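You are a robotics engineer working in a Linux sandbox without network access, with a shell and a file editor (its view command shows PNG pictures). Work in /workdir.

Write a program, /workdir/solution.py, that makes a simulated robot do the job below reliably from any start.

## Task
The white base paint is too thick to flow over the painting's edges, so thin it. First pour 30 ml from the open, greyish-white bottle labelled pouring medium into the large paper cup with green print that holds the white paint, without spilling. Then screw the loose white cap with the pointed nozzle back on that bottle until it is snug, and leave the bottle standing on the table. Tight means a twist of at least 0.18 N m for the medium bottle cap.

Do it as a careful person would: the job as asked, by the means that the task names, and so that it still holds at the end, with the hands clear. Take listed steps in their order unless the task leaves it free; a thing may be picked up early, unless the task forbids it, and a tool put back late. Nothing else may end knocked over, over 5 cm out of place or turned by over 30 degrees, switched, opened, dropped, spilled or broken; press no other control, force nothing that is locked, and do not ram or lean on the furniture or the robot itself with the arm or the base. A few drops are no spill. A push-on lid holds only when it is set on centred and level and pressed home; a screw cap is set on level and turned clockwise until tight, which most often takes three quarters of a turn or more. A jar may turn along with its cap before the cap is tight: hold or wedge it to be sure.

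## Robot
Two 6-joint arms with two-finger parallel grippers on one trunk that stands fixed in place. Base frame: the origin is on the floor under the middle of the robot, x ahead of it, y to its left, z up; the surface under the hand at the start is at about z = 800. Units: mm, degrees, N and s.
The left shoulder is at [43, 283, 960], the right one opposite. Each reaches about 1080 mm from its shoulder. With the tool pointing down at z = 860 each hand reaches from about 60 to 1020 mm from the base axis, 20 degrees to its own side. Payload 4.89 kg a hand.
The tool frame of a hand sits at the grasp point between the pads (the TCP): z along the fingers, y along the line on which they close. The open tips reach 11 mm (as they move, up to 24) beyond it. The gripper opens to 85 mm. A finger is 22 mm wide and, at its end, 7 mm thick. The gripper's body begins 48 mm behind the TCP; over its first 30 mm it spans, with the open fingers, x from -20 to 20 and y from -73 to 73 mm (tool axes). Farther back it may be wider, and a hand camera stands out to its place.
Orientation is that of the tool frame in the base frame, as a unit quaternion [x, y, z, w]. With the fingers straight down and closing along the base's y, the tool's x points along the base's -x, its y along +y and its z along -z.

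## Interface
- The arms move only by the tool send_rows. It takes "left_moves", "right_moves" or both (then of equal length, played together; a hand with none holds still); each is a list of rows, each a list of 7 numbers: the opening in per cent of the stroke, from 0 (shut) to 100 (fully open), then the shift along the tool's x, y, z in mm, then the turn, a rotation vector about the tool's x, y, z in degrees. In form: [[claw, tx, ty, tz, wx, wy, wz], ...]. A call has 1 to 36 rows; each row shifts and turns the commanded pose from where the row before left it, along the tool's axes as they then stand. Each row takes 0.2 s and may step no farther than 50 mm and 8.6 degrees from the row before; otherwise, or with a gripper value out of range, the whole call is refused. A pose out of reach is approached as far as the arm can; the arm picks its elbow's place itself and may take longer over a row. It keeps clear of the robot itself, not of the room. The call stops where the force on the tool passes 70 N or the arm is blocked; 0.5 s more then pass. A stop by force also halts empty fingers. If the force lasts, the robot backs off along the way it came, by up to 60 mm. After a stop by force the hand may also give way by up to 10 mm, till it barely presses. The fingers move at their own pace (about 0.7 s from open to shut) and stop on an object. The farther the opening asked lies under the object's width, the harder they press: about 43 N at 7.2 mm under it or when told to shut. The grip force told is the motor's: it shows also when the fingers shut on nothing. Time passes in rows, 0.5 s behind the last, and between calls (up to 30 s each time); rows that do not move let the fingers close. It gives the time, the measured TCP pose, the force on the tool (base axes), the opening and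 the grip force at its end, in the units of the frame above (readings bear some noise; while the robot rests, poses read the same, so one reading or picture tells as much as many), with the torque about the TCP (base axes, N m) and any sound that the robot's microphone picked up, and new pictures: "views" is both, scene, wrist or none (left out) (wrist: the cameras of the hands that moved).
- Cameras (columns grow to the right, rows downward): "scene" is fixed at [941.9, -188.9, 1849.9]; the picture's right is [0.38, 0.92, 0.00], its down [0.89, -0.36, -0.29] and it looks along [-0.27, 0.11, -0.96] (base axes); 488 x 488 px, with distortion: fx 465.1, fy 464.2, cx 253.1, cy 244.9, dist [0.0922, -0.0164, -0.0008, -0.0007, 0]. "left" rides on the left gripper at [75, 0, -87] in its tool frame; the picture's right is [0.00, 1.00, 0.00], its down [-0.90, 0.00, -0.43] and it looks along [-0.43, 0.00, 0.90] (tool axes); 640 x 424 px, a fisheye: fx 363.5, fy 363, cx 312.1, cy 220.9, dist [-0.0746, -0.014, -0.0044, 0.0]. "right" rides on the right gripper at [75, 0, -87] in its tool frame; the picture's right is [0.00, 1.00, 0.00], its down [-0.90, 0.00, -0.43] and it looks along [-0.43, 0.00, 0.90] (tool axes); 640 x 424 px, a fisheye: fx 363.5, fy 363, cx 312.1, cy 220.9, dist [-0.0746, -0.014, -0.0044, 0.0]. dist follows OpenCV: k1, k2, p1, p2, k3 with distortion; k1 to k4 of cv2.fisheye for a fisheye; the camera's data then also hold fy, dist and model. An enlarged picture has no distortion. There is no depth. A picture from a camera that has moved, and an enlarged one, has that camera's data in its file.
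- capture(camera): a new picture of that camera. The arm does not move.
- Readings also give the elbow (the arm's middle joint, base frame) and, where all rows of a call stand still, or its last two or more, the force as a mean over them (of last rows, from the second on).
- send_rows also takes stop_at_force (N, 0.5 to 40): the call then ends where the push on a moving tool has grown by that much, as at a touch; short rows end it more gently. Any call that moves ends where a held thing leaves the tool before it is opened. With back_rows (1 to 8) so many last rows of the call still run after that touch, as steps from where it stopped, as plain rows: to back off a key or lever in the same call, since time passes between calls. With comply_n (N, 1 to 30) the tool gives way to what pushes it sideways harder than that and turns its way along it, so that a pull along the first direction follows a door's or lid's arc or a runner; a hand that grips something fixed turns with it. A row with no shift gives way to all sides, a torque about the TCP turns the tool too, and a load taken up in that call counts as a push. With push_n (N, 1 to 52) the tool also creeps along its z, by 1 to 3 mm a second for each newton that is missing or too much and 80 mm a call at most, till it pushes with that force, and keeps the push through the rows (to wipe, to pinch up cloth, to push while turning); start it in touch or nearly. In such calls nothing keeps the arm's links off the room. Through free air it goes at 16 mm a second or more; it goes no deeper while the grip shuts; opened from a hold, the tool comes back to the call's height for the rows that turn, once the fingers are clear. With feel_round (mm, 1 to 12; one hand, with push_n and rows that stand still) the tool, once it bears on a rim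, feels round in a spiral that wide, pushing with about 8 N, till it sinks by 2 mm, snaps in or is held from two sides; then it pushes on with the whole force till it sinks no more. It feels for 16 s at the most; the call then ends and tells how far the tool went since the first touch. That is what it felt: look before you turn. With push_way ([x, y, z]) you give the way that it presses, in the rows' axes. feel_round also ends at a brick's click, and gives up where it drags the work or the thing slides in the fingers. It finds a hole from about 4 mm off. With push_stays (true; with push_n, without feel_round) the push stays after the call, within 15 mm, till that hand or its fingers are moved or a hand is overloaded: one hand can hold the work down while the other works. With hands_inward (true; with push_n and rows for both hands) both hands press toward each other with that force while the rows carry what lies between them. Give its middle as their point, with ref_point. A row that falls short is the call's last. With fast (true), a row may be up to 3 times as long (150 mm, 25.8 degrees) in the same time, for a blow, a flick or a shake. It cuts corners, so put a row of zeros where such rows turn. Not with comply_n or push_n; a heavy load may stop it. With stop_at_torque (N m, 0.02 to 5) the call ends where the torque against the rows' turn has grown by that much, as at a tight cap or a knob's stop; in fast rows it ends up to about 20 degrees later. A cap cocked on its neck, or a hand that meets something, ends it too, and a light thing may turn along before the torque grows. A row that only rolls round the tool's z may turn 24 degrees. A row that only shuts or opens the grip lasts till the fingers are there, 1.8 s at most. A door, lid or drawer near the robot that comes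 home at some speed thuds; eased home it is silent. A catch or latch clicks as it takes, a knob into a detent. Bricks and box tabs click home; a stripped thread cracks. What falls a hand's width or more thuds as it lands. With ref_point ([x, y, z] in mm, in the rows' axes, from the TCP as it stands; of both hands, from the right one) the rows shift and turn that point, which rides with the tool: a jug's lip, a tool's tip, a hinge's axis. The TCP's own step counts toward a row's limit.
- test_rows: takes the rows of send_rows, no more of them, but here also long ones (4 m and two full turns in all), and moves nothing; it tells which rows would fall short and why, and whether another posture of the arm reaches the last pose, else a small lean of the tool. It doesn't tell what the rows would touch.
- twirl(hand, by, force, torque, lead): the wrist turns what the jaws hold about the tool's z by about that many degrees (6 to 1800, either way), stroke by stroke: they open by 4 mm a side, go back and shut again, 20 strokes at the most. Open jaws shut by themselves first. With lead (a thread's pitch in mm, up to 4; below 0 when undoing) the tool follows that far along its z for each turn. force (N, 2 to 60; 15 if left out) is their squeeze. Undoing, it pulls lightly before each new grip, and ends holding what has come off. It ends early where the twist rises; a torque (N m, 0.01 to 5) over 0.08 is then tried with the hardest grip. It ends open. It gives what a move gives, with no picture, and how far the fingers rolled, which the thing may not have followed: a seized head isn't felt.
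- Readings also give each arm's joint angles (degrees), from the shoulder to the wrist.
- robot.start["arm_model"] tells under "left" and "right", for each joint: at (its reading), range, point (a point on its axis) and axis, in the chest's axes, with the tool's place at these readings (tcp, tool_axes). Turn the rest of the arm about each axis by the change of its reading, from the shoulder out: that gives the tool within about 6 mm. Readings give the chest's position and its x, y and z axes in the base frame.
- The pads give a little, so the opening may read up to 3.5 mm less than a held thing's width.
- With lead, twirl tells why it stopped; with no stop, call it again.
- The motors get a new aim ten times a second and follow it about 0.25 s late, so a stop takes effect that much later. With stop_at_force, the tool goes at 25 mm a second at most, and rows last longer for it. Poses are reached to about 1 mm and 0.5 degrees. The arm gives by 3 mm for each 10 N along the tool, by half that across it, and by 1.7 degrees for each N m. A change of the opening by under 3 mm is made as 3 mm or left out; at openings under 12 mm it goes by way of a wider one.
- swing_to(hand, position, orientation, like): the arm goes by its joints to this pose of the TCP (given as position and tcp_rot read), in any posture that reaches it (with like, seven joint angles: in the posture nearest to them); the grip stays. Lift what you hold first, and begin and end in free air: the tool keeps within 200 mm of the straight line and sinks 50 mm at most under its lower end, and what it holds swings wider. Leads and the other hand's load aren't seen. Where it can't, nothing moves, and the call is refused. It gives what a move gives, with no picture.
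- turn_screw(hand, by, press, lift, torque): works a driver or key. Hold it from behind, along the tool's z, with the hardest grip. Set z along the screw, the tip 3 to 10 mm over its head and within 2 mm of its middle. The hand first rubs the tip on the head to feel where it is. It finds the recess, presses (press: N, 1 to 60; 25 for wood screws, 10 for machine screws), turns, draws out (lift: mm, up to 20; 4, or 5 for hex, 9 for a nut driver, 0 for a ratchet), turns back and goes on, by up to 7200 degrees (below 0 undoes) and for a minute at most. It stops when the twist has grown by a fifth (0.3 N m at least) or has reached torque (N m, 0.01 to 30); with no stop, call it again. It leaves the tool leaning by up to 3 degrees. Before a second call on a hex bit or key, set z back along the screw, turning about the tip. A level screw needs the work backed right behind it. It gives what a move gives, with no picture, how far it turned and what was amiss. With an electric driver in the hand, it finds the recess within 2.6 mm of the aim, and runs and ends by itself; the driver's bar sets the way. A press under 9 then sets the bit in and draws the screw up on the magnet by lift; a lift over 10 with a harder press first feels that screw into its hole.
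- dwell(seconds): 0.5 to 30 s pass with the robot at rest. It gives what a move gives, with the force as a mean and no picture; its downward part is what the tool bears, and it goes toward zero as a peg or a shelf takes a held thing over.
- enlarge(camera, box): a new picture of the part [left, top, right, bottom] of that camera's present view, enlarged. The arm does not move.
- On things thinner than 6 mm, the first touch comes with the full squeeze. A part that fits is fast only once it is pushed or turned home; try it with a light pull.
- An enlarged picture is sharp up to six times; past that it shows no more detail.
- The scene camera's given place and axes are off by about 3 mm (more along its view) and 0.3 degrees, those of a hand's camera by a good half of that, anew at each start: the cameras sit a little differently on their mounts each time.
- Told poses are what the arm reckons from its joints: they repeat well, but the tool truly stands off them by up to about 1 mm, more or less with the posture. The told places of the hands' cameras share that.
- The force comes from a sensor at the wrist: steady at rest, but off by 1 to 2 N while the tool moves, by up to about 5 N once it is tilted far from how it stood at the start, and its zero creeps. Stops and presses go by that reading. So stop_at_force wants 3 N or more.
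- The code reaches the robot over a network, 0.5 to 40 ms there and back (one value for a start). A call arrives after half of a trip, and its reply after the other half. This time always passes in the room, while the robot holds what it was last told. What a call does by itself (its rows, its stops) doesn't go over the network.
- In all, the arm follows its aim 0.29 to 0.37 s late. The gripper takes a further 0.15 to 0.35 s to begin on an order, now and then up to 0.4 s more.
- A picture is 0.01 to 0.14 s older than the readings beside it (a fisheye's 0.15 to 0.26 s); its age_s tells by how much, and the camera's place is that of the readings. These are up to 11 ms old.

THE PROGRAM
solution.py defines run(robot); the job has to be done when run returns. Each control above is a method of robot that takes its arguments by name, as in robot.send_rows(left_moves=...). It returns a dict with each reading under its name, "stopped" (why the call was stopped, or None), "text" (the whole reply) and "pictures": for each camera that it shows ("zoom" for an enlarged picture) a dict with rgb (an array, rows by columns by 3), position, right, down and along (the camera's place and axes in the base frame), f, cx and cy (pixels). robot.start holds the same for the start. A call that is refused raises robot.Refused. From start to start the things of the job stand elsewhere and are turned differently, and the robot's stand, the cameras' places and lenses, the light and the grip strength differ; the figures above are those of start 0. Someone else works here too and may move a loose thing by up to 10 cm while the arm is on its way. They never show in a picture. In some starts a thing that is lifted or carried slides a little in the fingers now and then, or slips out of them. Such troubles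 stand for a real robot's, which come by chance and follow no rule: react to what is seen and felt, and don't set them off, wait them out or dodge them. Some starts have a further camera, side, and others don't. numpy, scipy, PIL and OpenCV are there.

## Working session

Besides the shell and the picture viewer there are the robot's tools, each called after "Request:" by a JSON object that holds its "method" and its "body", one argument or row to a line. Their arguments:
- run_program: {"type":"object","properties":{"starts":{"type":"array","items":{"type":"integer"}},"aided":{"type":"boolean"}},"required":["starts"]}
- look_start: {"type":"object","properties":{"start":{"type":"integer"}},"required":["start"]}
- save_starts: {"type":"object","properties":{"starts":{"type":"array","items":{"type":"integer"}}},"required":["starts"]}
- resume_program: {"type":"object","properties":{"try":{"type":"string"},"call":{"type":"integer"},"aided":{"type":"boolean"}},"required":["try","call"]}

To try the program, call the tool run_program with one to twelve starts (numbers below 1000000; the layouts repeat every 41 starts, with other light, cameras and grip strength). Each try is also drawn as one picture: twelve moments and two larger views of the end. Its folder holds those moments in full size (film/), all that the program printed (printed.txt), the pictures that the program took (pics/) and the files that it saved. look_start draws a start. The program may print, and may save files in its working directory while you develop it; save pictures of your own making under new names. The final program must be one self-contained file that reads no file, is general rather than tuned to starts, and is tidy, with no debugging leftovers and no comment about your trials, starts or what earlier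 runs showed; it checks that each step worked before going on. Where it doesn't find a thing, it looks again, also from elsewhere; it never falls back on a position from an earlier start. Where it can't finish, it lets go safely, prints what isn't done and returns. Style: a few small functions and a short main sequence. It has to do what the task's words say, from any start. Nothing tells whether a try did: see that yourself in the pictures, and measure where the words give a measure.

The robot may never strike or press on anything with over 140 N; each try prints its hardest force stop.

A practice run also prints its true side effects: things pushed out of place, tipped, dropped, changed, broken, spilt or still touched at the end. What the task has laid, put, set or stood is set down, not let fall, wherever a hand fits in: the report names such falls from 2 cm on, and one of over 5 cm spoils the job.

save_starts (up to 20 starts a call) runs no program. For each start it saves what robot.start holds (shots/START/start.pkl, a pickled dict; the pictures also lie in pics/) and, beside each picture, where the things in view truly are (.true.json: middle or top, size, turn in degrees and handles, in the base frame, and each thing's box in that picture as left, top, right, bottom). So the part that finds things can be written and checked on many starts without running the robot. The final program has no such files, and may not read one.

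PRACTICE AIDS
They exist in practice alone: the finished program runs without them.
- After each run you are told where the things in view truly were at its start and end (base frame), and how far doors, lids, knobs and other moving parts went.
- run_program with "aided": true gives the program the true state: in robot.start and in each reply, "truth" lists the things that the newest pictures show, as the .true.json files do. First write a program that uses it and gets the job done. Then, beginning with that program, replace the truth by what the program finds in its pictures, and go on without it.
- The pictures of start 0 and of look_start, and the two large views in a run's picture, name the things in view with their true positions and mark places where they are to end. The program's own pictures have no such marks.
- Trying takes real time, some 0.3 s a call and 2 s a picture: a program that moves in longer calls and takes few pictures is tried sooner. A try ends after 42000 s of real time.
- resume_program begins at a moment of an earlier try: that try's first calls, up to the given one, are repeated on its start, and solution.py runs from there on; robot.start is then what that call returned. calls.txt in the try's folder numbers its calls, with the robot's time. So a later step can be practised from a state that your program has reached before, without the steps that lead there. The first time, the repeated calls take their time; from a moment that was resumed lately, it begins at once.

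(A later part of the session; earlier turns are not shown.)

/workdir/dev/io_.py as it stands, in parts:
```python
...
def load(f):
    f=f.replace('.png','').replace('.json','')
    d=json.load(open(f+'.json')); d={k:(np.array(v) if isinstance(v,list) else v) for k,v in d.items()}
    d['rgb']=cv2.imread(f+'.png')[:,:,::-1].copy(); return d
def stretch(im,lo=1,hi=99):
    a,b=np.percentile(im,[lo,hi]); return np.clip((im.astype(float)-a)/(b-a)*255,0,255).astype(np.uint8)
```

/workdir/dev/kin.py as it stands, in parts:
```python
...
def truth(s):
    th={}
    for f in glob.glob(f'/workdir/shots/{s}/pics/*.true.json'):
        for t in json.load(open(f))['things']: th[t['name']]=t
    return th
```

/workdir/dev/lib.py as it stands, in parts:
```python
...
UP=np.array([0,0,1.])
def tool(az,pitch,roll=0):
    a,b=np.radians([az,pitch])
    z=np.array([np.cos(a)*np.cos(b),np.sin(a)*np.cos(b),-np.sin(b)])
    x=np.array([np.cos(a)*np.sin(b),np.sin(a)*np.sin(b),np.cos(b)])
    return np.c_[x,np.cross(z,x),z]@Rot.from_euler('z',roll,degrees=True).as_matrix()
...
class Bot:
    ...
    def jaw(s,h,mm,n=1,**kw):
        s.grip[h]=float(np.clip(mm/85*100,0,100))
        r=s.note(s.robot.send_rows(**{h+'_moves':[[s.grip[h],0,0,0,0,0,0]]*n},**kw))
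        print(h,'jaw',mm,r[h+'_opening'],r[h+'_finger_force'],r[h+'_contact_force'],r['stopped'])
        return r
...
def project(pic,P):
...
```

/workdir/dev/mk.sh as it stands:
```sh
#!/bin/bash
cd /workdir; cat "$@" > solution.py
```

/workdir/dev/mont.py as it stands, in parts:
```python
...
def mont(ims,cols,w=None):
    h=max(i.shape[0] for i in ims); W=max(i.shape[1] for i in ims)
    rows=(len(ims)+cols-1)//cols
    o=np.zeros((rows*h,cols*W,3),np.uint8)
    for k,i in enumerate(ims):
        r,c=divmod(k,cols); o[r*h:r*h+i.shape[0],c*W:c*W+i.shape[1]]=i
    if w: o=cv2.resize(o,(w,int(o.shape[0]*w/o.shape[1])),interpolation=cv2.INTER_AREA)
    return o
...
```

View /workdir/v/a.png

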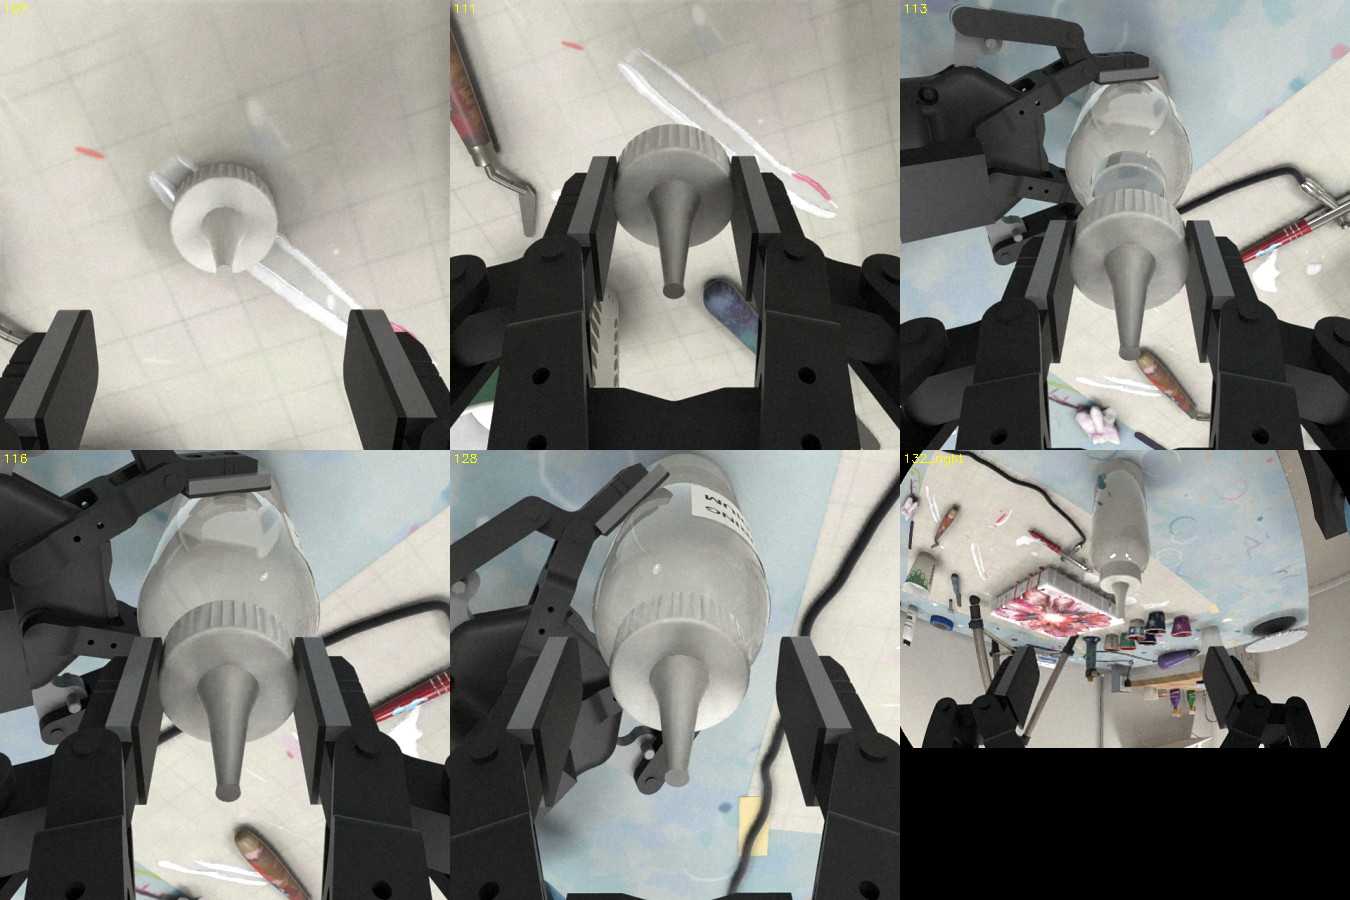

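```bash
cd /workdir; cat > dev/vis.py <<'E'
import cv2
import numpy as np
from lib import project, UP
from collections import namedtuple
Shape = namedtuple("Shape", "solids rings")
BOTTLE = Shape([[(29.6, 1), (29.6, 128), (26, 141), (16, 149)], [(15.6, 150), (15.6, 160)]], [(15.6, 160), (14.3, 160)])
CUP = Shape([[(30.3, 0), (41.3, 82), (41.4, 83), (40.5, 84)]], [(41.4, 82.6), (38.8, 82.6)])
CAP = Shape([[(18.5, 0), (18.5, 14), (17.5, 15)], [(7.5, 15), (4.6, 26), (2.4, 47)]], [(18.2, 14.5)])

def circle(r, z, n=48):
    a = np.linspace(0, 2 * np.pi, n, endpoint=False)
    return np.c_[r * np.cos(a), r * np.sin(a), np.full(n, z)]

def outline(pic, shape, foot, axes=np.eye(3), gap=3.0):
    loops = [foot + circle(*ring) @ axes.T for ring in shape.rings]
    for solid in shape.solids:
        cloud = foot + np.vstack([circle(*ring) for ring in solid]) @ axes.T
        loops.append(cloud[cv2.convexHull(project(pic, cloud).astype(np.float32), returnPoints=False)[:, 0]])
    points, normals = [], []
    for loop in loops:
        loop = np.vstack([loop, loop[:1]])
        uv = project(pic, loop)
        run = np.r_[0, np.cumsum(np.linalg.norm(np.diff(uv, axis=0), axis=1))]
        s = np.linspace(0, run[-1], max(12, int(run[-1] / scale(pic, foot) / gap)), endpoint=False)
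        points.append(np.stack([np.interp(s, run, c) for c in loop.T], 1))
        d = np.diff(uv, axis=0)[np.searchsorted(run, s, "right") - 1]
        normals.append(np.arctan2(d[:, 1], d[:, 0]) + np.pi / 2)
    return np.vstack(points), np.concatenate(normals)

def scale(pic, point):
    return np.linalg.norm(np.diff(project(pic, [point, point + pic["right"]]), axis=0))

def edge_field(pic, sigma):
    img = cv2.GaussianBlur(np.sqrt(pic["rgb"].astype(np.float32) + 4), (0, 0), sigma)
    gy, gx = np.gradient(img, axis=(0, 1))
    xx, yy, xy = (gx * gx).sum(2), (gy * gy).sum(2), (gx * gy).sum(2)
    power = cv2.GaussianBlur(xx + yy, (0, 0), 2 * sigma) + 4 * np.median(xx + yy)
    return np.dstack([xx - yy, 2 * xy]) / power[..., None]

def agreement(pic, field, edges, shifts):
    points, normals = edges
    uv = project(pic, points + shifts[:, None]).astype(np.float32)
    seen = cv2.remap(field, uv[..., 0], uv[..., 1], cv2.INTER_LINEAR)
    return (seen[..., 0] * np.cos(2 * normals) + seen[..., 1] * np.sin(2 * normals)).mean(1)

def grid(span, step, plane=np.eye(3)[:2]):
    g = np.arange(-span, span + step / 2, step)
    return np.stack(np.meshgrid(g, g), -1).reshape(-1, 2) @ plane

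def fit(pics, shape, foot, span, axes=np.eye(3), steps=(2.0, 0.7, 0.2)):
    foot = np.array(foot, float)
    for step in steps:
        shifts = grid(span, step, axes.T[:2])
        score = np.mean([agreement(p, edge_field(p, max(0.9, max(0.4, 0.55 * step) * scale(p, foot))), outline(p, shape, foot, axes), shifts) for p in pics], 0)
        foot, span = foot + shifts[np.argmax(score)], 2 * step
    return foot, score.max()

def search(pics, shape, centre, half, step=3.0, tile=36):
    fields = [edge_field(p, max(0.9, 0.5 * step * scale(p, centre))) for p in pics]
    shifts, found = grid(tile, step), []
    for foot in centre + grid(half, 2 * tile):
        score = np.mean([agreement(p, f, outline(p, shape, foot, gap=4), shifts) for p, f in zip(pics, fields)], 0)
        found.append((score.max(), foot + shifts[np.argmax(score)]))
    found.sort(key=lambda f: -f[0])
    return [f for i, f in enumerate(found) if all(np.linalg.norm(f[1] - g[1]) > 25 for g in found[:i])]

def draw(pic, shape, foot, axes=np.eye(3)):
    im = np.clip(pic['rgb'][:, :, ::-1] * (240 / np.percentile(pic['rgb'], 99)), 0, 255).astype(np.uint8).copy()
    for u in project(pic, outline(pic, shape, foot, axes, 2)[0]):
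        cv2.circle(im, (int(u[0] * 16), int(u[1] * 16)), 12, (0, 0, 255), -1, cv2.LINE_AA, 4)
    return im
E
cat > dev/t8.py <<'E'
import sys,time,pickle; sys.path.insert(0,'/workdir/dev')
from vis import *; from io_ import *; from mont import mont; from kin import truth
np.set_printoptions(precision=1,suppress=True,linewidth=160)
ims=[]
for f,sh,P in [('006_start0/pics/004_zoom',CUP,(863,6)),('007_start0/pics/044_zoom',CUP,(863,6)),('007_start0/pics/071_zoom',CUP,(863,6)),('007_start0/pics/084_zoom',CUP,(863,6)),('007_start0/pics/088_zoom',CUP,(863,6)),('007_start0/pics/092_zoom',CUP,(864,8)),('005_start0/pics/002_zoom',CUP,(863,6)),
   ('005_start0/pics/001_zoom',BOTTLE,(1010,-51)),('006_start0/pics/012_right',BOTTLE,(1010,-51)),('006_start0/pics/013_zoom',BOTTLE,(1010,-51)),('008_start0/pics/107_zoom',CAP,(750,120)),('006_start0/pics/002_zoom',CAP,(750,120)),('006_start0/pics/001_left',CAP,(750,120)),('005_start0/pics/003_zoom',CAP,(750,120))]:
    pic=load('runs/'+f); t=time.time(); x,s=fit([pic],sh,np.r_[P,800]+[7,-9,0],30); print(f,x[:2]-P,round(s,2),round(time.time()-t,2))
    if f[-8:-5] in('044','001','013','107') and 'left' not in f and len(ims)<4: ims.append(draw(pic,sh,x)[100:588,70:558] if pic['rgb'].shape[0]>500 else draw(pic,sh,x))
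cv2.imwrite('v/a.png',mont(ims,4))
for s in range(0,12):
    d=pickle.load(open(f'shots/{s}/start.pkl','rb')); T=truth(s); pic=d['pictures'].get('side',d['pictures']['scene']); out=''
    for n,sh in (('pouring medium bottle',BOTTLE),('large white paint cup',CUP),('medium bottle cap',CAP)):
        t=time.time(); c=search([pic],sh,np.array([820,0,800.]),324)
        e=np.linalg.norm(c[0][1][:2]-T[n]['centre'][:2]) if n in T else -1
        out+=' | e%4.0f s %.2f %.2f t%.1f'%(e,c[0][0],c[1][0],time.time()-t)
    print(s,out)
E
python3 dev/t8.py
```

```text
006_start0/pics/004_zoom [ 1.7 -1.3] 0.89 0.15
007_start0/pics/044_zoom [ 1.6 -1. ] 0.78 0.12
007_start0/pics/071_zoom [ 1.7 -1. ] 0.76 0.11
007_start0/pics/084_zoom [ 1.6 -1. ] 0.7 0.11
007_start0/pics/088_zoom [ 1.6 -1. ] 0.7 0.11
007_start0/pics/092_zoom [ 0.7 -1.7] 0.8 0.11
005_start0/pics/002_zoom [1.5 2.9] 0.93 0.07
005_start0/pics/001_zoom [0.3 2.6] 1.1 0.07
006_start0/pics/012_right [-0.3 -0.3] 0.63 0.09
006_start0/pics/013_zoom [-1.4 -0.7] 0.62 0.11
008_start0/pics/107_zoom [ 2.1 -1. ] 1.21 0.11
006_start0/pics/002_zoom [ 1.4 -1. ] 1.18 0.11
006_start0/pics/001_left [ 0.9 -1.1] 1.02 0.07
005_start0/pics/003_zoom [0.1 3. ] 1.58 0.06
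0  | e   3 s 0.85 0.69 t0.4 | e   2 s 1.02 0.65 t0.5 | e   4 s 1.29 0.82 t0.2
1  | e   6 s 1.25 0.82 t0.4 | e   8 s 0.75 0.56 t0.4 | e   6 s 1.27 1.03 t0.2
2  | e   2 s 1.20 0.79 t0.4 | e   3 s 0.87 0.58 t0.5 | e  -1 s 1.16 1.12 t0.2
3  | e   7 s 1.10 0.82 t0.4 | e 132 s 0.76 0.74 t0.5 | e   6 s 1.20 1.19 t0.2
4  | e   5 s 1.19 0.77 t0.4 | e  10 s 0.94 0.74 t0.5 | e   5 s 1.46 1.08 t0.2
5  | e   3 s 0.96 0.80 t0.4 | e   3 s 0.99 0.65 t0.5 | e   1 s 1.27 0.88 t0.2
6  | e 356 s 0.65 0.59 t0.4 | e 279 s 0.85 0.70 t0.5 | e 464 s 0.93 0.92 t0.2
7  | e 368 s 0.69 0.65 t0.4 | e   6 s 0.82 0.66 t0.5 | e 236 s 1.00 0.82 t0.2
8  | e   2 s 1.25 0.87 t0.4 | e   9 s 0.68 0.50 t0.5 | e  -1 s 1.38 0.97 t0.2
9  | e 243 s 0.91 0.88 t0.5 | e   5 s 0.80 0.64 t0.6 | e   6 s 1.35 0.99 t0.3
10  | e   9 s 1.32 0.90 t0.4 | e  10 s 0.86 0.72 t0.5 | e  -1 s 1.14 1.00 t0.2
11  | e 303 s 0.68 0.58 t0.4 | e   6 s 1.02 0.59 t0.5 | e   9 s 1.13 0.85 t0.2
```

View /workdir/v/a.png

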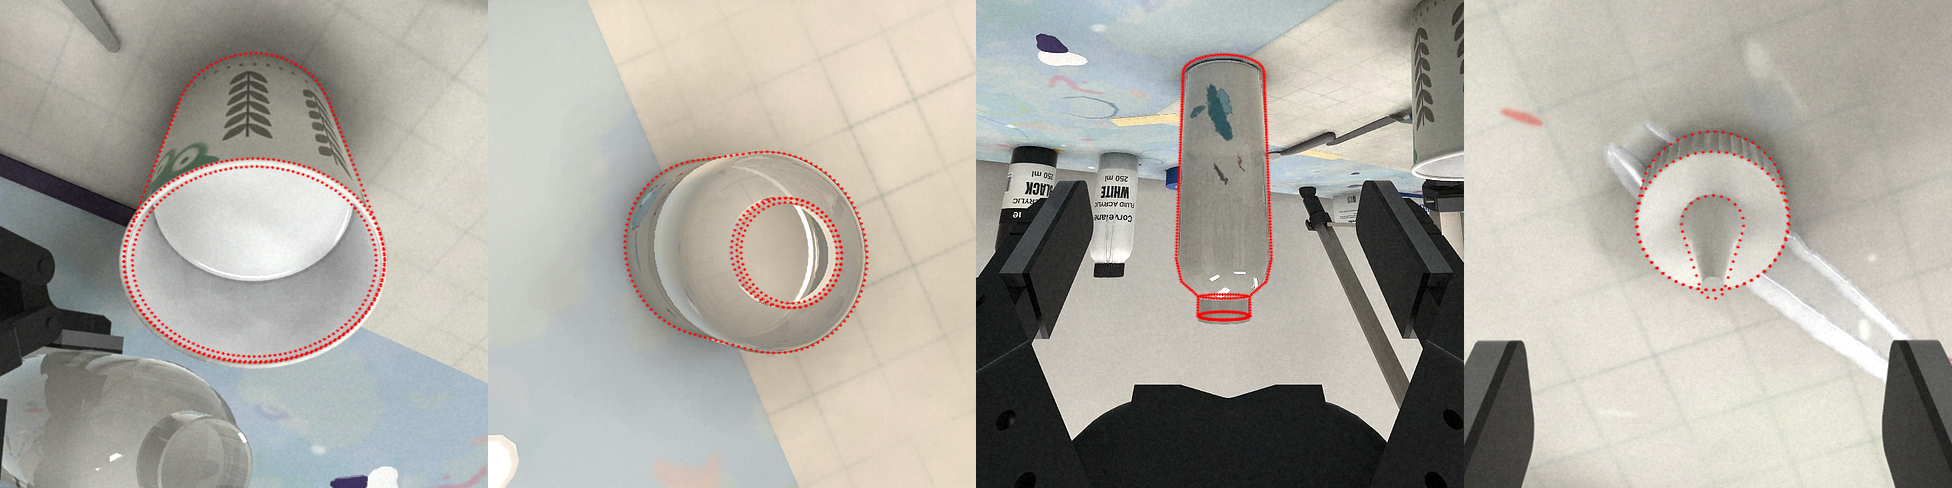

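```bash
cd /workdir; cat > dev/t9.py <<'E'
import sys; sys.path.insert(0,'/workdir/dev')
from vis import *; from io_ import *; from mont import mont
from lib import tool
np.set_printoptions(precision=1,suppress=True,linewidth=160)
AL=25;HG=70
def pourpose(theta,H,back):
    p=AL+10*min(1,theta/45); a,pr=np.radians([AL,p]); t=np.radians(theta)
    roll=np.degrees(np.arccos(np.clip((np.cos(t)-np.sin(a)*np.sin(pr))/(np.cos(a)*np.cos(pr)),-1,1)))
    R=tool(-25,p,180-roll); u=R@(tool(0,AL,180).T@UP); uh=u*[1,1,0]; uh/=np.linalg.norm(uh)
    dn=u[2]*uh-np.sin(t)*UP
    lip=np.array([0,0,884+H])-uh*back
    return lip-dn*15.6-u*(160-HG),R,u
def box(x,y,z): return np.stack(np.meshgrid(np.linspace(*x,6),np.linspace(*y,6),np.linspace(*z,8)),-1).reshape(-1,3)
G=np.vstack([box((-11,11),(29,37),(-19,20)),box((-11,11),(29,44),(-30,8)),box((-20,20),(20,64),(-75,-22))]); G=np.vstack([G,G*[1,-1,1],box((55,95),(-22,22),(-108,-68)),box((-38,38),(-38,38),(-200,-78))])
Bp=np.vstack([circle(np.interp(z,[0,128,141,149,160],[30,30,26,16,16]),z-HG) for z in np.arange(0,161,2)])
def dist(P):
    r=np.hypot(P[:,0],P[:,1]); z=P[:,2]-800
    return np.hypot(np.maximum(0,r-np.interp(z,[0,80,84],[30.5,41.5,41.5])),np.maximum(0,z-84)).min()
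Ab=tool(0,AL,180).T
for th in (1,10,20,30,40,50,60,65,70,75,80,85,90,95,100,110):
    H=np.interp(th,[0,40,60,90,110],[200,105,58,25,20]); back=np.interp(th,[0,60],[70,10])
    p,R,u=pourpose(th,H,back)
    print(th,'H %.0f'%H,p,'grip %.0f'%dist(G@R.T+p),'bottle %.0f'%dist(Bp@(R@Ab).T+p),'low %.0f %.0f'%((G@R.T+p)[:,2].min(),(Bp@(R@Ab).T+p)[:,2].min()))
ims=[]
for f,P in [('007_start0/pics/044_zoom',(864.6,5)),('006_start0/pics/004_zoom',(864.7,4.7)),('005_start0/pics/002_zoom',(864.5,8.9))]:
    pic=load('runs/'+f)
    A,Rr=np.meshgrid(np.radians(np.arange(0,360,.4)),np.arange(47,33,-.08))
    uv=project(pic,np.stack([P[0]+Rr*np.cos(A),P[1]+Rr*np.sin(A),882.6+0*A],-1)).astype(np.float32)
    im=stretch(cv2.remap(pic['rgb'],uv[...,0],uv[...,1],cv2.INTER_CUBIC),3,99)[:,:,::-1].copy()
    for r in range(34,47,2):
        y=int((47-r)/.08); cv2.line(im,(0,y),(12,y),(0,0,255)); cv2.putText(im,str(r),(14,y+4),0,.35,(0,0,255))
    ims.append(im)
cv2.imwrite('v/a.png',mont(ims,1))
E
python3 dev/t9.py
```

```text
1 H 198 [-52.6 -68.3 991.9] grip 89 bottle 41 low 935 921
10 H 176 [-52.7 -74.2 974.3] grip 67 bottle 36 low 919 900
20 H 152 [-51.4 -80.4 957.3] grip 48 bottle 46 low 907 881
30 H 129 [-48.2 -85.9 942.6] grip 39 bottle 49 low 900 867
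40 H 105 [-42.9 -90.1 930.1] grip 30 bottle 44 low 891 857
50 H 82 [-34.  -93.  919.6] grip 21 bottle 34 low 878 852
60 H 58 [-23.1 -92.9 910.5] grip 20 bottle 20 low 867 850
65 H 52 [-18.6 -96.4 912.6] grip 25 bottle 20 low 870 856
70 H 47 [-13.7 -99.  914.9] grip 29 bottle 19 low 872 863
75 H 42 [  -8.3 -100.6  917.3] grip 33 bottle 18 low 875 870
80 H 36 [  -2.5 -101.3  919.7] grip 37 bottle 16 low 877 878
85 H 30 [   3.8 -100.9  922.2] grip 40 bottle 13 low 879 886
90 H 25 [ 10.6 -99.4 924.6] grip 42 bottle 11 low 882 895
95 H 24 [ 17.7 -96.7 931.1] grip 46 bottle 12 low 889 896
100 H 22 [ 25.4 -92.5 937.5] grip 50 bottle 14 low 896 898
110 H 20 [ 42.6 -78.4 949.4] grip 58 bottle 17 low 912 901
```

View /workdir/v/a.png

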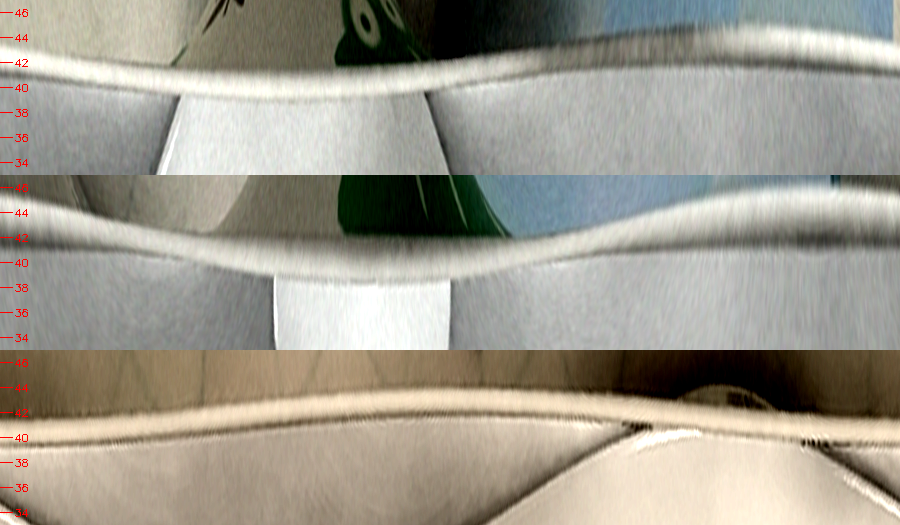

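```bash
cd /workdir; sed -i 's/^CUP = .*/CUP = Shape([[(30.1, 0), (40.8, 82)]], [(42.4, 83), (40.4, 83)])/' dev/vis.py; cat > dev/t10.py <<'E'
import sys; sys.path.insert(0,'/workdir/dev')
from vis import *; from io_ import *; from mont import mont
from scipy.optimize import minimize
from scipy.ndimage import map_coordinates
np.set_printoptions(precision=2,suppress=True,linewidth=160)
def paint_edges(pic,C,r0,half=60):
    v=C-pic['position']; a0=np.arctan2(v[1],v[0]); zs=np.arange(38,72,.05)
    ph=np.radians(np.arange(-half,half+.1,1.)); PH,Z=np.meshgrid(a0+ph,zs); r=r0+.13*Z
    uv=project(pic,C+np.stack([r*np.cos(PH),r*np.sin(PH),Z],-1)).astype(np.float32)
    g=cv2.remap(pic['rgb'].astype(np.float32).mean(2),uv[...,0],uv[...,1],cv2.INTER_LINEAR)
    g=cv2.GaussianBlur(np.log(g+5),(0,0),1.5,sigmaY=4)
    return np.degrees(ph),zs[np.argmax(-np.gradient(g,axis=0),0)]
for f in ['006_start0/pics/004_zoom']+['007_start0/pics/%s_zoom'%n for n in '042 044 060 071 076 078 080 084 086 088 092'.split()]:
    pic=load('runs/'+f); x,s=fit([pic],CUP,[863,6,800],8,steps=(1,.3,.1))
    ph,z=paint_edges(pic,x,29.7,80)
    print(f[-8:],x[:2],round(s,2),[round(float(np.median(z[abs(ph-c)<10])),2) for c in (-70,-50,-25,0,25,50,70)])
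E
python3 dev/t10.py
```

```text
004_zoom [864.7   4.7] 1.03 [52.05, 45.15, 45.25, 45.2, 45.2, 45.15, 55.1]
042_zoom [865.1   3.8] 1.04 [44.4, 44.75, 44.95, 45.1, 45.05, 44.95, 44.7]
044_zoom [864.6   4.1] 1.04 [44.35, 44.65, 44.85, 45.0, 44.9, 44.77, 44.5]
060_zoom [864.6   4.2] 1.03 [44.15, 44.6, 44.8, 44.95, 44.9, 44.75, 44.55]
071_zoom [864.6   4.3] 1.0 [44.2, 44.62, 44.85, 45.0, 44.9, 44.8, 44.55]
076_zoom [864.7   4.2] 0.92 [44.45, 44.7, 44.9, 45.0, 44.9, 44.67, 44.4]
078_zoom [864.6   4.3] 0.9 [44.9, 45.17, 45.85, 45.2, 45.4, 45.15, 44.75]
080_zoom [864.6   4.2] 0.87 [48.6, 48.8, 48.85, 49.05, 49.2, 48.9, 48.7]
084_zoom [864.6   4.3] 0.82 [53.55, 53.75, 54.3, 54.15, 54.1, 53.85, 53.7]
086_zoom [864.6   4.3] 0.82 [56.35, 56.45, 56.45, 56.6, 56.65, 56.52, 56.1]
088_zoom [864.6   4.3] 0.82 [57.4, 57.45, 57.7, 58.0, 57.9, 57.75, 57.5]
092_zoom [864.8   5.4] 0.95 [59.65, 60.02, 60.2, 60.25, 60.25, 60.17, 59.95]
```

```bash
cd /workdir; cat > dev/main.py <<'E'
"""Pour 30 ml of pouring medium into the cup of white paint, then screw the cap back on the bottle.

Lengths are in mm, angles in degrees, volumes in ml. A thing's place is the middle of its foot.
"""
from collections import namedtuple

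import cv2
import numpy as np
from scipy.spatial.transform import Rotation

TABLE = 800.0
UP = np.array([0.0, 0.0, 1.0])
WORK_AREA = np.array([820.0, 0.0, TABLE])   # middle of the part of the table that is searched
BENCH = np.array([440.0, 200.0, TABLE])     # bare table that both hands reach
DOSE = 30.0
TWIST = 0.3

# Round things: convex parts as (radius, height) profiles, and the rings that show as edges from above.
Shape = namedtuple("Shape", "name solids rings height good")
BOTTLE = Shape("bottle", [[(29.6, 1), (29.6, 128), (26, 141), (16, 149)], [(15.6, 150), (15.6, 160)]],
               [(15.6, 160), (14.3, 160)], 160, 0.45)
NECK = Shape("neck", [[(15.6, 150), (15.6, 160)]], [(15.6, 160), (14.3, 160)], 160, 0.5)
CUP = Shape("cup", [[(30.1, 0), (40.8, 82)]], [(42.4, 83), (40.4, 83)], 84, 0.6)
CAP = Shape("cap", [[(18.5, 0), (18.5, 14), (17.5, 15)], [(7.5, 15), (4.6, 26), (2.4, 47)]],
            [(18.2, 14.5)], 47, 0.7)
CUP_FLOOR_RADIUS, CUP_TAPER = 29.5, 0.13
SIDE_PITCH, SIDE_HEIGHT = 25.0, 70.0        # the hold on the bottle for pouring and capping
CAP_HOLD = 26.0                             # TCP above the foot of the held cap


class Failed(Exception):
    """A step that could not be done."""


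# ---------------------------------------------------------------- geometry

def at(place, height):
    return np.array([place[0], place[1], TABLE + height])


def tool(azimuth, pitch, roll=0.0):
    """Tool axes with the fingers along azimuth, pitched down, and the camera underneath."""
    return Rotation.from_euler("ZYZ", [azimuth, 90 + pitch, roll], degrees=True).as_matrix()


def circle(radius, height):
    a = np.linspace(0, 2 * np.pi, 48, endpoint=False)
    return np.c_[radius * np.cos(a), radius * np.sin(a), np.full(len(a), height)]


def grid(span, step):
    g = np.arange(-span, span + step / 2, step)
    return np.stack(np.meshgrid(g, g, [0.0]), -1).reshape(-1, 3)


def project(pic, points):
    d = (np.asarray(points, float) - pic["position"]) @ np.c_[pic["right"], pic["down"], pic["along"]]
    r = np.hypot(d[..., 0], d[..., 1]) + 1e-9
    k = pic.get("dist", np.zeros(4))
    t = np.arctan2(r, d[..., 2]) if pic.get("model") == "fisheye" else r / np.maximum(d[..., 2], 1.0)
    t = t * (1 + k[0] * t ** 2 + k[1] * t ** 4)
    return d[..., :2] * (pic["f"] * t / r)[..., None] + [pic["cx"], pic["cy"]]


def pixels_per_mm(pic, point):
    return np.linalg.norm(np.diff(project(pic, [point, point + pic["right"]]), axis=0))


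# ---------------------------------------------------------------- vision

def outline(pic, shape, foot, axes=np.eye(3)):
    """Points along the edges that the shape would show, with the edges' directions in the picture."""
    loops = [foot + circle(*ring) @ axes.T for ring in shape.rings]
    for solid in shape.solids:
        cloud = foot + np.vstack([circle(*ring) for ring in solid]) @ axes.T
        loops.append(cloud[cv2.convexHull(project(pic, cloud).astype(np.float32), returnPoints=False)[:, 0]])
    points, angles = [], []
    for loop in loops:
        loop = np.vstack([loop, loop[:1]])
        sides = np.diff(project(pic, loop), axis=0)
        run = np.r_[0, np.cumsum(np.linalg.norm(sides, axis=1))]
        s = np.arange(0, run[-1], 3 * pixels_per_mm(pic, foot))
        points.append(np.stack([np.interp(s, run, c) for c in loop.T], 1))
        angles.append(np.arctan2(sides[:, 1], sides[:, 0])[np.searchsorted(run, s, "right") - 1])
    return np.vstack(points), np.concatenate(angles)


def edge_field(pic, blur):
    """Edge direction at each pixel as a doubled angle, weighted so that contrast hardly matters."""
    blur = max(0.9, blur)
    image = cv2.GaussianBlur(np.sqrt(pic["rgb"].astype(np.float32) + 4), (0, 0), blur)
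    gy, gx = np.gradient(image, axis=(0, 1))
    xx, yy, xy = (gx * gx).sum(2), (gy * gy).sum(2), (gx * gy).sum(2)
    power = cv2.GaussianBlur(xx + yy, (0, 0), 2 * blur) + 4 * np.median(xx + yy) + 1e-9
    return np.dstack([yy - xx, -2 * xy]) / power[..., None]


def best_shift(pic, field, shape, foot, shifts, axes=np.eye(3)):
    points, angles = outline(pic, shape, foot, axes)
    uv = project(pic, points + shifts[:, None]).astype(np.float32)
    seen = cv2.remap(field, uv[..., 0], uv[..., 1], cv2.INTER_LINEAR)
    scores = (seen[..., 0] * np.cos(2 * angles) + seen[..., 1] * np.sin(2 * angles)).mean(1)
    return scores.max(), foot + shifts[scores.argmax()]


def fit(pic, shape, foot, span, axes=np.eye(3)):
    """Score and place of the best match within span of foot, shifting across the shape's axis."""
    for step in (1.5, 0.5, 0.1):
        field = edge_field(pic, max(0.4, 0.55 * step) * pixels_per_mm(pic, foot))
        score, foot = best_shift(pic, field, shape, foot, grid(span, step) @ axes.T, axes)
        span = 2 * step
    return score, foot


def candidates(pic, shape, middle, span):
    """Likely places within span of middle, as (score, place)."""
    field = edge_field(pic, 1.2 * pixels_per_mm(pic, middle))
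    tiles = middle + grid(60 * np.ceil(span / 30 - 1) / 2, 60)
    return [best_shift(pic, field, shape, foot, grid(30, 2.5)) for foot in tiles]


def paint_level(pic, cup):
    """Height of the line where the paint meets the cup's far wall."""
    away = cup - pic["position"]
    heights = np.arange(30, 76, 0.05)
    angle, height = np.meshgrid(np.arctan2(away[1], away[0]) + np.radians(np.arange(-55, 56)), heights)
    radius = CUP_FLOOR_RADIUS + CUP_TAPER * height
    uv = project(pic, cup + np.dstack([radius * np.cos(angle), radius * np.sin(angle), height]))
    wall = cv2.remap(pic["rgb"].astype(np.float32).mean(2), uv.astype(np.float32), None, cv2.INTER_LINEAR)
    darkening = -np.gradient(cv2.GaussianBlur(np.log(wall + 5), (0, 0), 1.5, sigmaY=5), axis=0)
    return heights[np.median(darkening, axis=1).argmax()]


def cup_volume(level):
    radius = CUP_FLOOR_RADIUS + CUP_TAPER * level
    return np.pi * (radius ** 3 - CUP_FLOOR_RADIUS ** 3) / (3000 * CUP_TAPER)


# ---------------------------------------------------------------- cameras and hands

class Camera:
    def __init__(self, robot, name):
        self.robot, self.name = robot, name
        self.lens = robot.start["pictures"][name]

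    def view(self):
        return self.lens

    def enlarge(self, point, radius):
        view = self.view()
        size = np.array(view["rgb"].shape[1::-1]) - 1
        half = min(radius * pixels_per_mm(view, point), size.min() / 2)
        middle = np.clip(project(view, point), half, size - half)
        box = [int(v) for v in np.r_[middle - half, middle + half]]
        return self.robot.enlarge(camera=self.name, box=box)["pictures"]["zoom"]

    def confirm(self, shape, foot, span=9):
        """The exact place of the shape if it stands near foot, else None."""
        pic = self.enlarge(foot + UP * shape.height / 2, 35 + 0.35 * shape.height + span)
        score, foot = fit(pic, shape, foot, span)
        return foot if score > shape.good else None

    def search(self, shape, middle, span):
        """The place of the shape within span of middle, or None."""
        n = int(np.ceil(span / 180))
        found = []
        for tile in middle + grid(span - span / n, 2 * span / n):
            found += candidates(self.enlarge(tile + UP * shape.height / 2, 1.2 * span / n + 60), shape, tile, span / n)
        tried = []
        for _, foot in sorted(found, key=lambda f: -f[0]):
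            if len(tried) < 4 and all(np.linalg.norm(foot - t) > 15 for t in tried):
                tried.append(foot)
                foot = self.confirm(shape, foot)
                if foot is not None:
                    return foot
        return None


class Hand(Camera):
    def __init__(self, robot, name):
        super().__init__(robot, name)
        self.note(robot.start)
        self.aim = self.pose()
        self.claw = 100 * self.read("opening") / 85
        p, axes = self.pose()
        self.mount = {k: axes.T @ self.lens[k] for k in ("right", "down", "along")}
        self.mount_place = axes.T @ (self.lens["position"] - p)

    def note(self, reply):
        self.reply = reply
        return reply

    def read(self, key):
        return np.array(self.reply[f"{self.name}_{key}"])

    def pose(self):
        return self.read("position"), Rotation.from_quat(self.read("tcp_rot")).as_matrix()

    def view(self):
        p, axes = self.pose()
        return {**self.lens, **{k: axes @ v for k, v in self.mount.items()}, "position": p + axes @ self.mount_place}

    def viewpoint(self, point, axes, elevation, distance):
        """The pose with these axes in which the camera looks down on point from that elevation."""
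        back = axes[:, 1][[1, 0, 2]] * [-1, 1, 0]
        e = np.radians(elevation)
        return point + distance * (np.cos(e) * back + np.sin(e) * UP) - axes @ self.mount_place, axes

    def rows(self, poses, step, turn):
        (p, axes), rows = self.aim, []
        for goal, goal_axes in poses:
            spin = Rotation.from_matrix(axes.T @ goal_axes).as_rotvec(degrees=True)
            n = int(np.ceil(max(np.linalg.norm(goal - p) / step, np.linalg.norm(spin) / turn, 1)))
            for k in range(n):
                now = axes @ Rotation.from_rotvec(spin * k / n, degrees=True).as_matrix()
                rows.append([float(v) for v in (min(self.claw, 100), *now.T @ (goal - p) / n, *spin / n)])
            p, axes = goal, goal_axes
        return rows

    def reaches(self, *poses):
        text = self.robot.test_rows(**{self.name + "_moves": self.rows(poses, 150, 30)})["text"]
        return "fall short" not in text

    def send(self, rows, **options):
        reply = self.note(self.robot.send_rows(**{self.name + "_moves": rows}, **options))
        return reply["stopped"] or ("out of reach" in reply["text"] and "out of reach")

    def move(self, *poses, step=30, turn=7, rest=2, **options):
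        """Go through the poses; returns why the move was stopped, if it was."""
        rows = self.rows(poses + poses[-1:] * rest, step, turn)
        for i in range(0, len(rows), 36):
            stopped = self.send(rows[i:i + 36], **options)
            if stopped:
                self.aim = self.pose()
                return stopped
        self.aim = poses[-1]
        return None

    def go(self, *poses, **options):
        stopped = self.move(*poses, **options)
        if stopped:
            raise Failed(f"the {self.name} hand was stopped: {stopped}")

    def shifted(self, shift):
        return self.aim[0] + shift, self.aim[1]

    def grip(self, width):
        self.claw = 100 * width / 85
        self.send(self.rows([self.aim] * 2, 1, 1))
        return self.read("opening")

    def holds(self, width):
        return abs(self.read("opening") - width) < 4 and self.read("finger_force") > 10


# ---------------------------------------------------------------- finding things

REST = {"left": (np.array([430.0, 480, 1180]), tool(0, 90)), "right": (np.array([460.0, -300, 1180]), tool(0, 90))}


def survey(robot, shape):
    for name, lens in sorted(robot.start["pictures"].items(), key=lambda item: item[1]["along"][2]):
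        if name not in REST:
            foot = Camera(robot, name).search(shape, WORK_AREA, 330)
            if foot is not None:
                return foot
    raise Failed(f"the {shape.name} was not found")


def home_in(hand, shape, foot, viewpoint):
    """Look at the thing from nearby, following it until it is where it was expected."""
    for _ in range(4):
        hand.go(viewpoint(foot))
        seen = hand.confirm(shape, foot, 15)
        if seen is not None:
            return seen
        foot = hand.search(shape, foot, 120)
        if foot is None:
            break
    raise Failed(f"the {shape.name} was lost")


# ---------------------------------------------------------------- the bottle

def arm_azimuth(place):
    """Direction in which the right arm points when its hand is over place."""
    d = place[:2] - [60, -420]
    return np.degrees(np.arctan2(d[1], d[0]) - np.arcsin(138 / np.linalg.norm(d)))


def bottle_viewpoint(right, foot):
    return right.viewpoint(at(foot, 100), tool(arm_azimuth(foot) - 10, 60), 43, 290)


def close_on_bottle(right, grasp, axes):
    right.go((grasp - 75 * axes[:, 2], axes))
    right.go((grasp, axes), step=12)
    right.grip(49)
    if not right.holds(58):
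        raise Failed("the bottle is not in the fingers")


def set_down(right, height, axes):
    right.go((at(BENCH, height + 120), axes), (at(BENCH, height + 12), axes), step=25)
    if not right.move((at(BENCH, height - 8), axes), step=3, stop_at_force=5):
        raise Failed("the bottle did not meet the table")


def let_go_of_bottle(right):
    right.grip(85)
    right.go(right.shifted(-80 * right.aim[1][:, 2]), step=20)


def fetch_bottle(right, foot):
    """Take the bottle from above, over the cup, and stand it on the bench."""
    foot = home_in(right, BOTTLE, foot, lambda f: bottle_viewpoint(right, f))
    for swing, pitch in ((-18, 50), (-10, 48), (-5, 45), (0, 42), (0, 39)):
        axes = tool(arm_azimuth(foot) + swing, pitch)
        ahead = axes[:, 2] * [1, 1, 0] / np.cos(np.radians(pitch))
        if right.reaches((at(foot, 117) + 4 * ahead, axes)):
            break
    close_on_bottle(right, at(foot, 117) - 3 * ahead, axes)
    right.go(right.shifted(120 * UP - 30 * ahead), step=15)
    set_down(right, 117, tool(arm_azimuth(BENCH), pitch))
    let_go_of_bottle(right)


def hold_from_side(right):
    foot = home_in(right, BOTTLE, BENCH, lambda f: bottle_viewpoint(right, f))
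    axes = tool(arm_azimuth(foot), SIDE_PITCH)
    right.go((at(foot, 150) - 120 * axes[:, 2], axes), rest=0)
    close_on_bottle(right, at(foot, SIDE_HEIGHT), axes)


# ---------------------------------------------------------------- pouring

def pouring_pose(cup, tilt):
    """The right hand's pose with the bottle tipped by tilt and its lip over the cup."""
    pitch = np.interp(tilt, [0, 45], [SIDE_PITCH, 35])
    t, p, s = np.radians([tilt, pitch, SIDE_PITCH])
    roll = np.arccos(np.clip((np.cos(t) - np.sin(s) * np.sin(p)) / (np.cos(s) * np.cos(p)), -1, 1))
    axes = tool(-25, pitch, -np.degrees(roll))
    axis = axes @ tool(0, SIDE_PITCH).T @ UP
    ahead = axis * [1, 1, 0] / np.sin(t)
    lip = at(cup, CUP.height + np.interp(tilt, [0, 40, 60, 90, 110], [200, 105, 58, 25, 20]))
    lip = lip - ahead * np.interp(tilt, [0, 60], [70, 10])
    mouth = lip - 15.6 * (np.cos(t) * ahead - np.sin(t) * UP)
    return mouth - (BOTTLE.height - SIDE_HEIGHT) * axis, axes


def tip(right, cup, start, end, rest=0):
    tilts = np.linspace(start, end, 2 + int(abs(end - start) / 6))[1:]
    right.go(*[pouring_pose(cup, t) for t in tilts], step=20, turn=8, rest=rest)
    return end


def pour(left, right, cup):
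    right.go(right.shifted(120 * UP), step=15)
    cup = home_in(left, CUP, cup, lambda f: left.viewpoint(at(f, 70), tool(-60, 65), 52, 340))
    right.go((at(cup, 195) + [-190, -60, 0], tool(0, SIDE_PITCH)), pouring_pose(cup, 1), step=25)
    tilt = tip(right, cup, 1, 60, rest=2)

    def volume():
        return cup_volume(paint_level(left.enlarge(at(cup, 70), 62), cup))

    before = volume()
    poured = 0
    for portion in range(6):
        log = [(right.reply["t"], poured)]
        goal = poured + max(1.0, DOSE - poured - 7)
        while log[-1][1] < goal:
            (t0, v0), (t1, v1) = log[max(0, len(log) - 3)], log[-1]
            rate = (v1 - v0) / max(t1 - t0, 0.1)
            if tilt > 115:
                raise Failed("the bottle ran dry")
            step = (2 if tilt < 80 else 0.7) if v1 < 0.8 else 0.3 if rate < 1.5 else -0.4 if rate > 3.5 else 0
            tilt = tip(right, cup, tilt, tilt + step)
            log.append((right.reply["t"], volume() - before))
            print("tilt %.1f t %.1f v %.1f" % (tilt, *log[-1]))
        tip(right, cup, tilt, tilt - 12)
        for _ in range(4):
            poured = volume() - before
            print("   rest t %.1f v %.1f" % (right.reply["t"], poured))
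            right.note(right.robot.dwell(seconds=1))
        if poured > DOSE - 1.5:
            break
        tilt = tip(right, cup, tilt - 12, tilt - 0.5)
    tip(right, cup, tilt - 12, 1)
    right.go((at(cup, 195) + [-190, -60, 0], tool(0, SIDE_PITCH)), step=25)
    left.go(left.shifted([-100, 100, 60]), REST["left"])
    set_down(right, SIDE_HEIGHT, tool(arm_azimuth(BENCH), SIDE_PITCH))
    return poured


# ---------------------------------------------------------------- the cap

def take_cap(left, foot):
    axes = tool(-20, 90)
    left.claw = 75
    foot = home_in(left, CAP, foot, lambda f: (at(f, 130), axes))
    left.go((at(foot, 70), axes), rest=0)
    left.go((at(foot, CAP_HOLD), axes), step=10)
    left.grip(28)
    if not left.holds(37):
        raise Failed("the cap is not in the fingers")
    left.go((at(foot, 250), axes), step=25)


def screw_on(left, right):
    right.grip(72)
    right.grip(49)
    axes = tool(arm_azimuth(BENCH) - 90, 90)
    left.go((at(BENCH, 250), axes))
    neck = left.confirm(NECK, BENCH, 12)
    held = left.pose()[0] - CAP_HOLD * UP
    score, cap = fit(left.enlarge(held + 20 * UP, 35), CAP, held, 6)
    target = neck - (cap - left.pose()[0])
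    left.go((at(target, 160 + CAP_HOLD + 4), axes), step=12)
    left.move((at(target, 160 + CAP_HOLD - 16), axes), step=2, stop_at_force=6)
    print("seated at", left.pose()[0][2] - CAP_HOLD - TABLE)
    reply = left.note(left.robot.twirl(hand="left", by=720, force=20, torque=TWIST, lead=3))
    print(reply["text"].split("\n")[-3:], left.pose()[0][2] - CAP_HOLD - TABLE)
    left.aim = left.pose()
    left.grip(70)
    left.go(left.shifted(100 * UP), REST["left"])


def run(robot):
    left, right = Hand(robot, "left"), Hand(robot, "right")
    try:
        left.go(REST["left"])
        bottle, cup, cap = (survey(robot, shape) for shape in (BOTTLE, CUP, CAP))
        fetch_bottle(right, bottle)
        hold_from_side(right)
        print("poured", pour(left, right, cup))
        take_cap(left, cap)
        screw_on(left, right)
        let_go_of_bottle(right)
        right.go(right.shifted([-40, -40, 150]))
    except Failed as failure:
        print("Not done:", failure)
E
cat > dev/hook.py <<'E'


# ======== practice-only logging
np.set_printoptions(precision=1, suppress=True, linewidth=170)
_T = {}; _N = {'bottle': 'pouring medium bottle', 'neck': 'pouring medium bottle', 'cup': 'large white paint cup', 'cap': 'medium bottle cap'}
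_last = {}; _rel = {}
class _Spy:
    def __init__(s, r): s._r = r; s.start = r.start; s.Refused = r.Refused; s.n = 0; s.eat(r.start, 'start')
    def eat(s, rep, what):
        for t in rep.get('truth', []):
            if t['name'] in _N.values(): _T[t['name']] = t
        if 'left_position' in rep:
            _last.update(rep)
            for h, n, w in (('right', 'bottle', 58), ('left', 'cap', 37)):
                t = [t for t in rep.get('truth', []) if t['name'] == _N[n]]
                if t and rep[h + '_finger_force'] > 10:
                    R = Rotation.from_quat(rep[h + '_tcp_rot']).as_matrix()
                    rel = R.T @ (np.array(t[0]['centre']) - rep[h + '_position'])
                    if h not in _rel or np.linalg.norm(rel - _rel[h]) > 2:
                        print('#%d t%.0f INHAND' % (s.n, rep['t']), n, rel, 'tilt', t[0].get('tilt'), 'open', rep[h + '_opening']); _rel[h] = rel
                elif rep[h + '_finger_force'] <= 10: _rel.pop(h, None)
        if rep.get('stopped') and 'as much as was asked' not in rep['stopped']: print('#%d' % s.n, what, 'STOPPED', rep['stopped'][:200])
        for l in rep.get('text', '').split('\n'):
            if 'sound' in l or 'heard' in l or 'out of reach' in l: print('#%d' % s.n, what, l[:200])
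    def __getattr__(s, k):
        f = getattr(s._r, k)
        def g(**kw):
            rep = f(**kw); s.n += 1; s.eat(rep, k); return rep
        return g
_fit = fit
def fit(pic, shape, foot, span, axes=np.eye(3)):
    score, f = _fit(pic, shape, foot, span, axes); t = _T.get(_N.get(shape.name))
    print('#%d fit %s s %.2f at' % (_S.n, shape.name, score), f, 'moved %.0f' % np.linalg.norm(f - foot), 'err', (f[:2] - t['centre'][:2]) if t else None, 'cam z %.0f' % pic['position'][2])
    return score, f
_run = run
def run(robot):
    global _S
    _S = _Spy(robot); _run(_S)
    print('END', {k: (v['centre'], v.get('tilt'), v['foot_top_z']) for k, v in _T.items()})
E
python3 - <<'E'
import sys; sys.path.insert(0,'/workdir/dev')
import main,lib,numpy as np
print(np.abs(main.tool(20,30,-40)-lib.tool(20,30,140)).max()); R=main.tool(0,60); print(R, R[:,1][[1,0,2]]*[-1,1,0]); print(main.grid(165,330)); print(main.grid(0,240), main.grid(60*np.ceil(165/30-1)/2,60)[:7])
E
dev/mk.sh dev/main.py dev/hook.py
```

```text
3.3306690738754696e-16
[[-0.87  0.    0.5 ]
 [ 0.    1.    0.  ]
 [-0.5   0.   -0.87]] [-1.  0.  0.]
[[-165. -165.    0.]
 [ 165. -165.    0.]
 [-165.  165.    0.]
 [ 165.  165.    0.]]
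[[0. 0. 0.]] [[-150. -150.    0.]
 [ -90. -150.    0.]
 [ -30. -150.    0.]
 [  30. -150.    0.]
 [  90. -150.    0.]
 [ 150. -150.    0.]
 [-150.  -90.    0.]]
```

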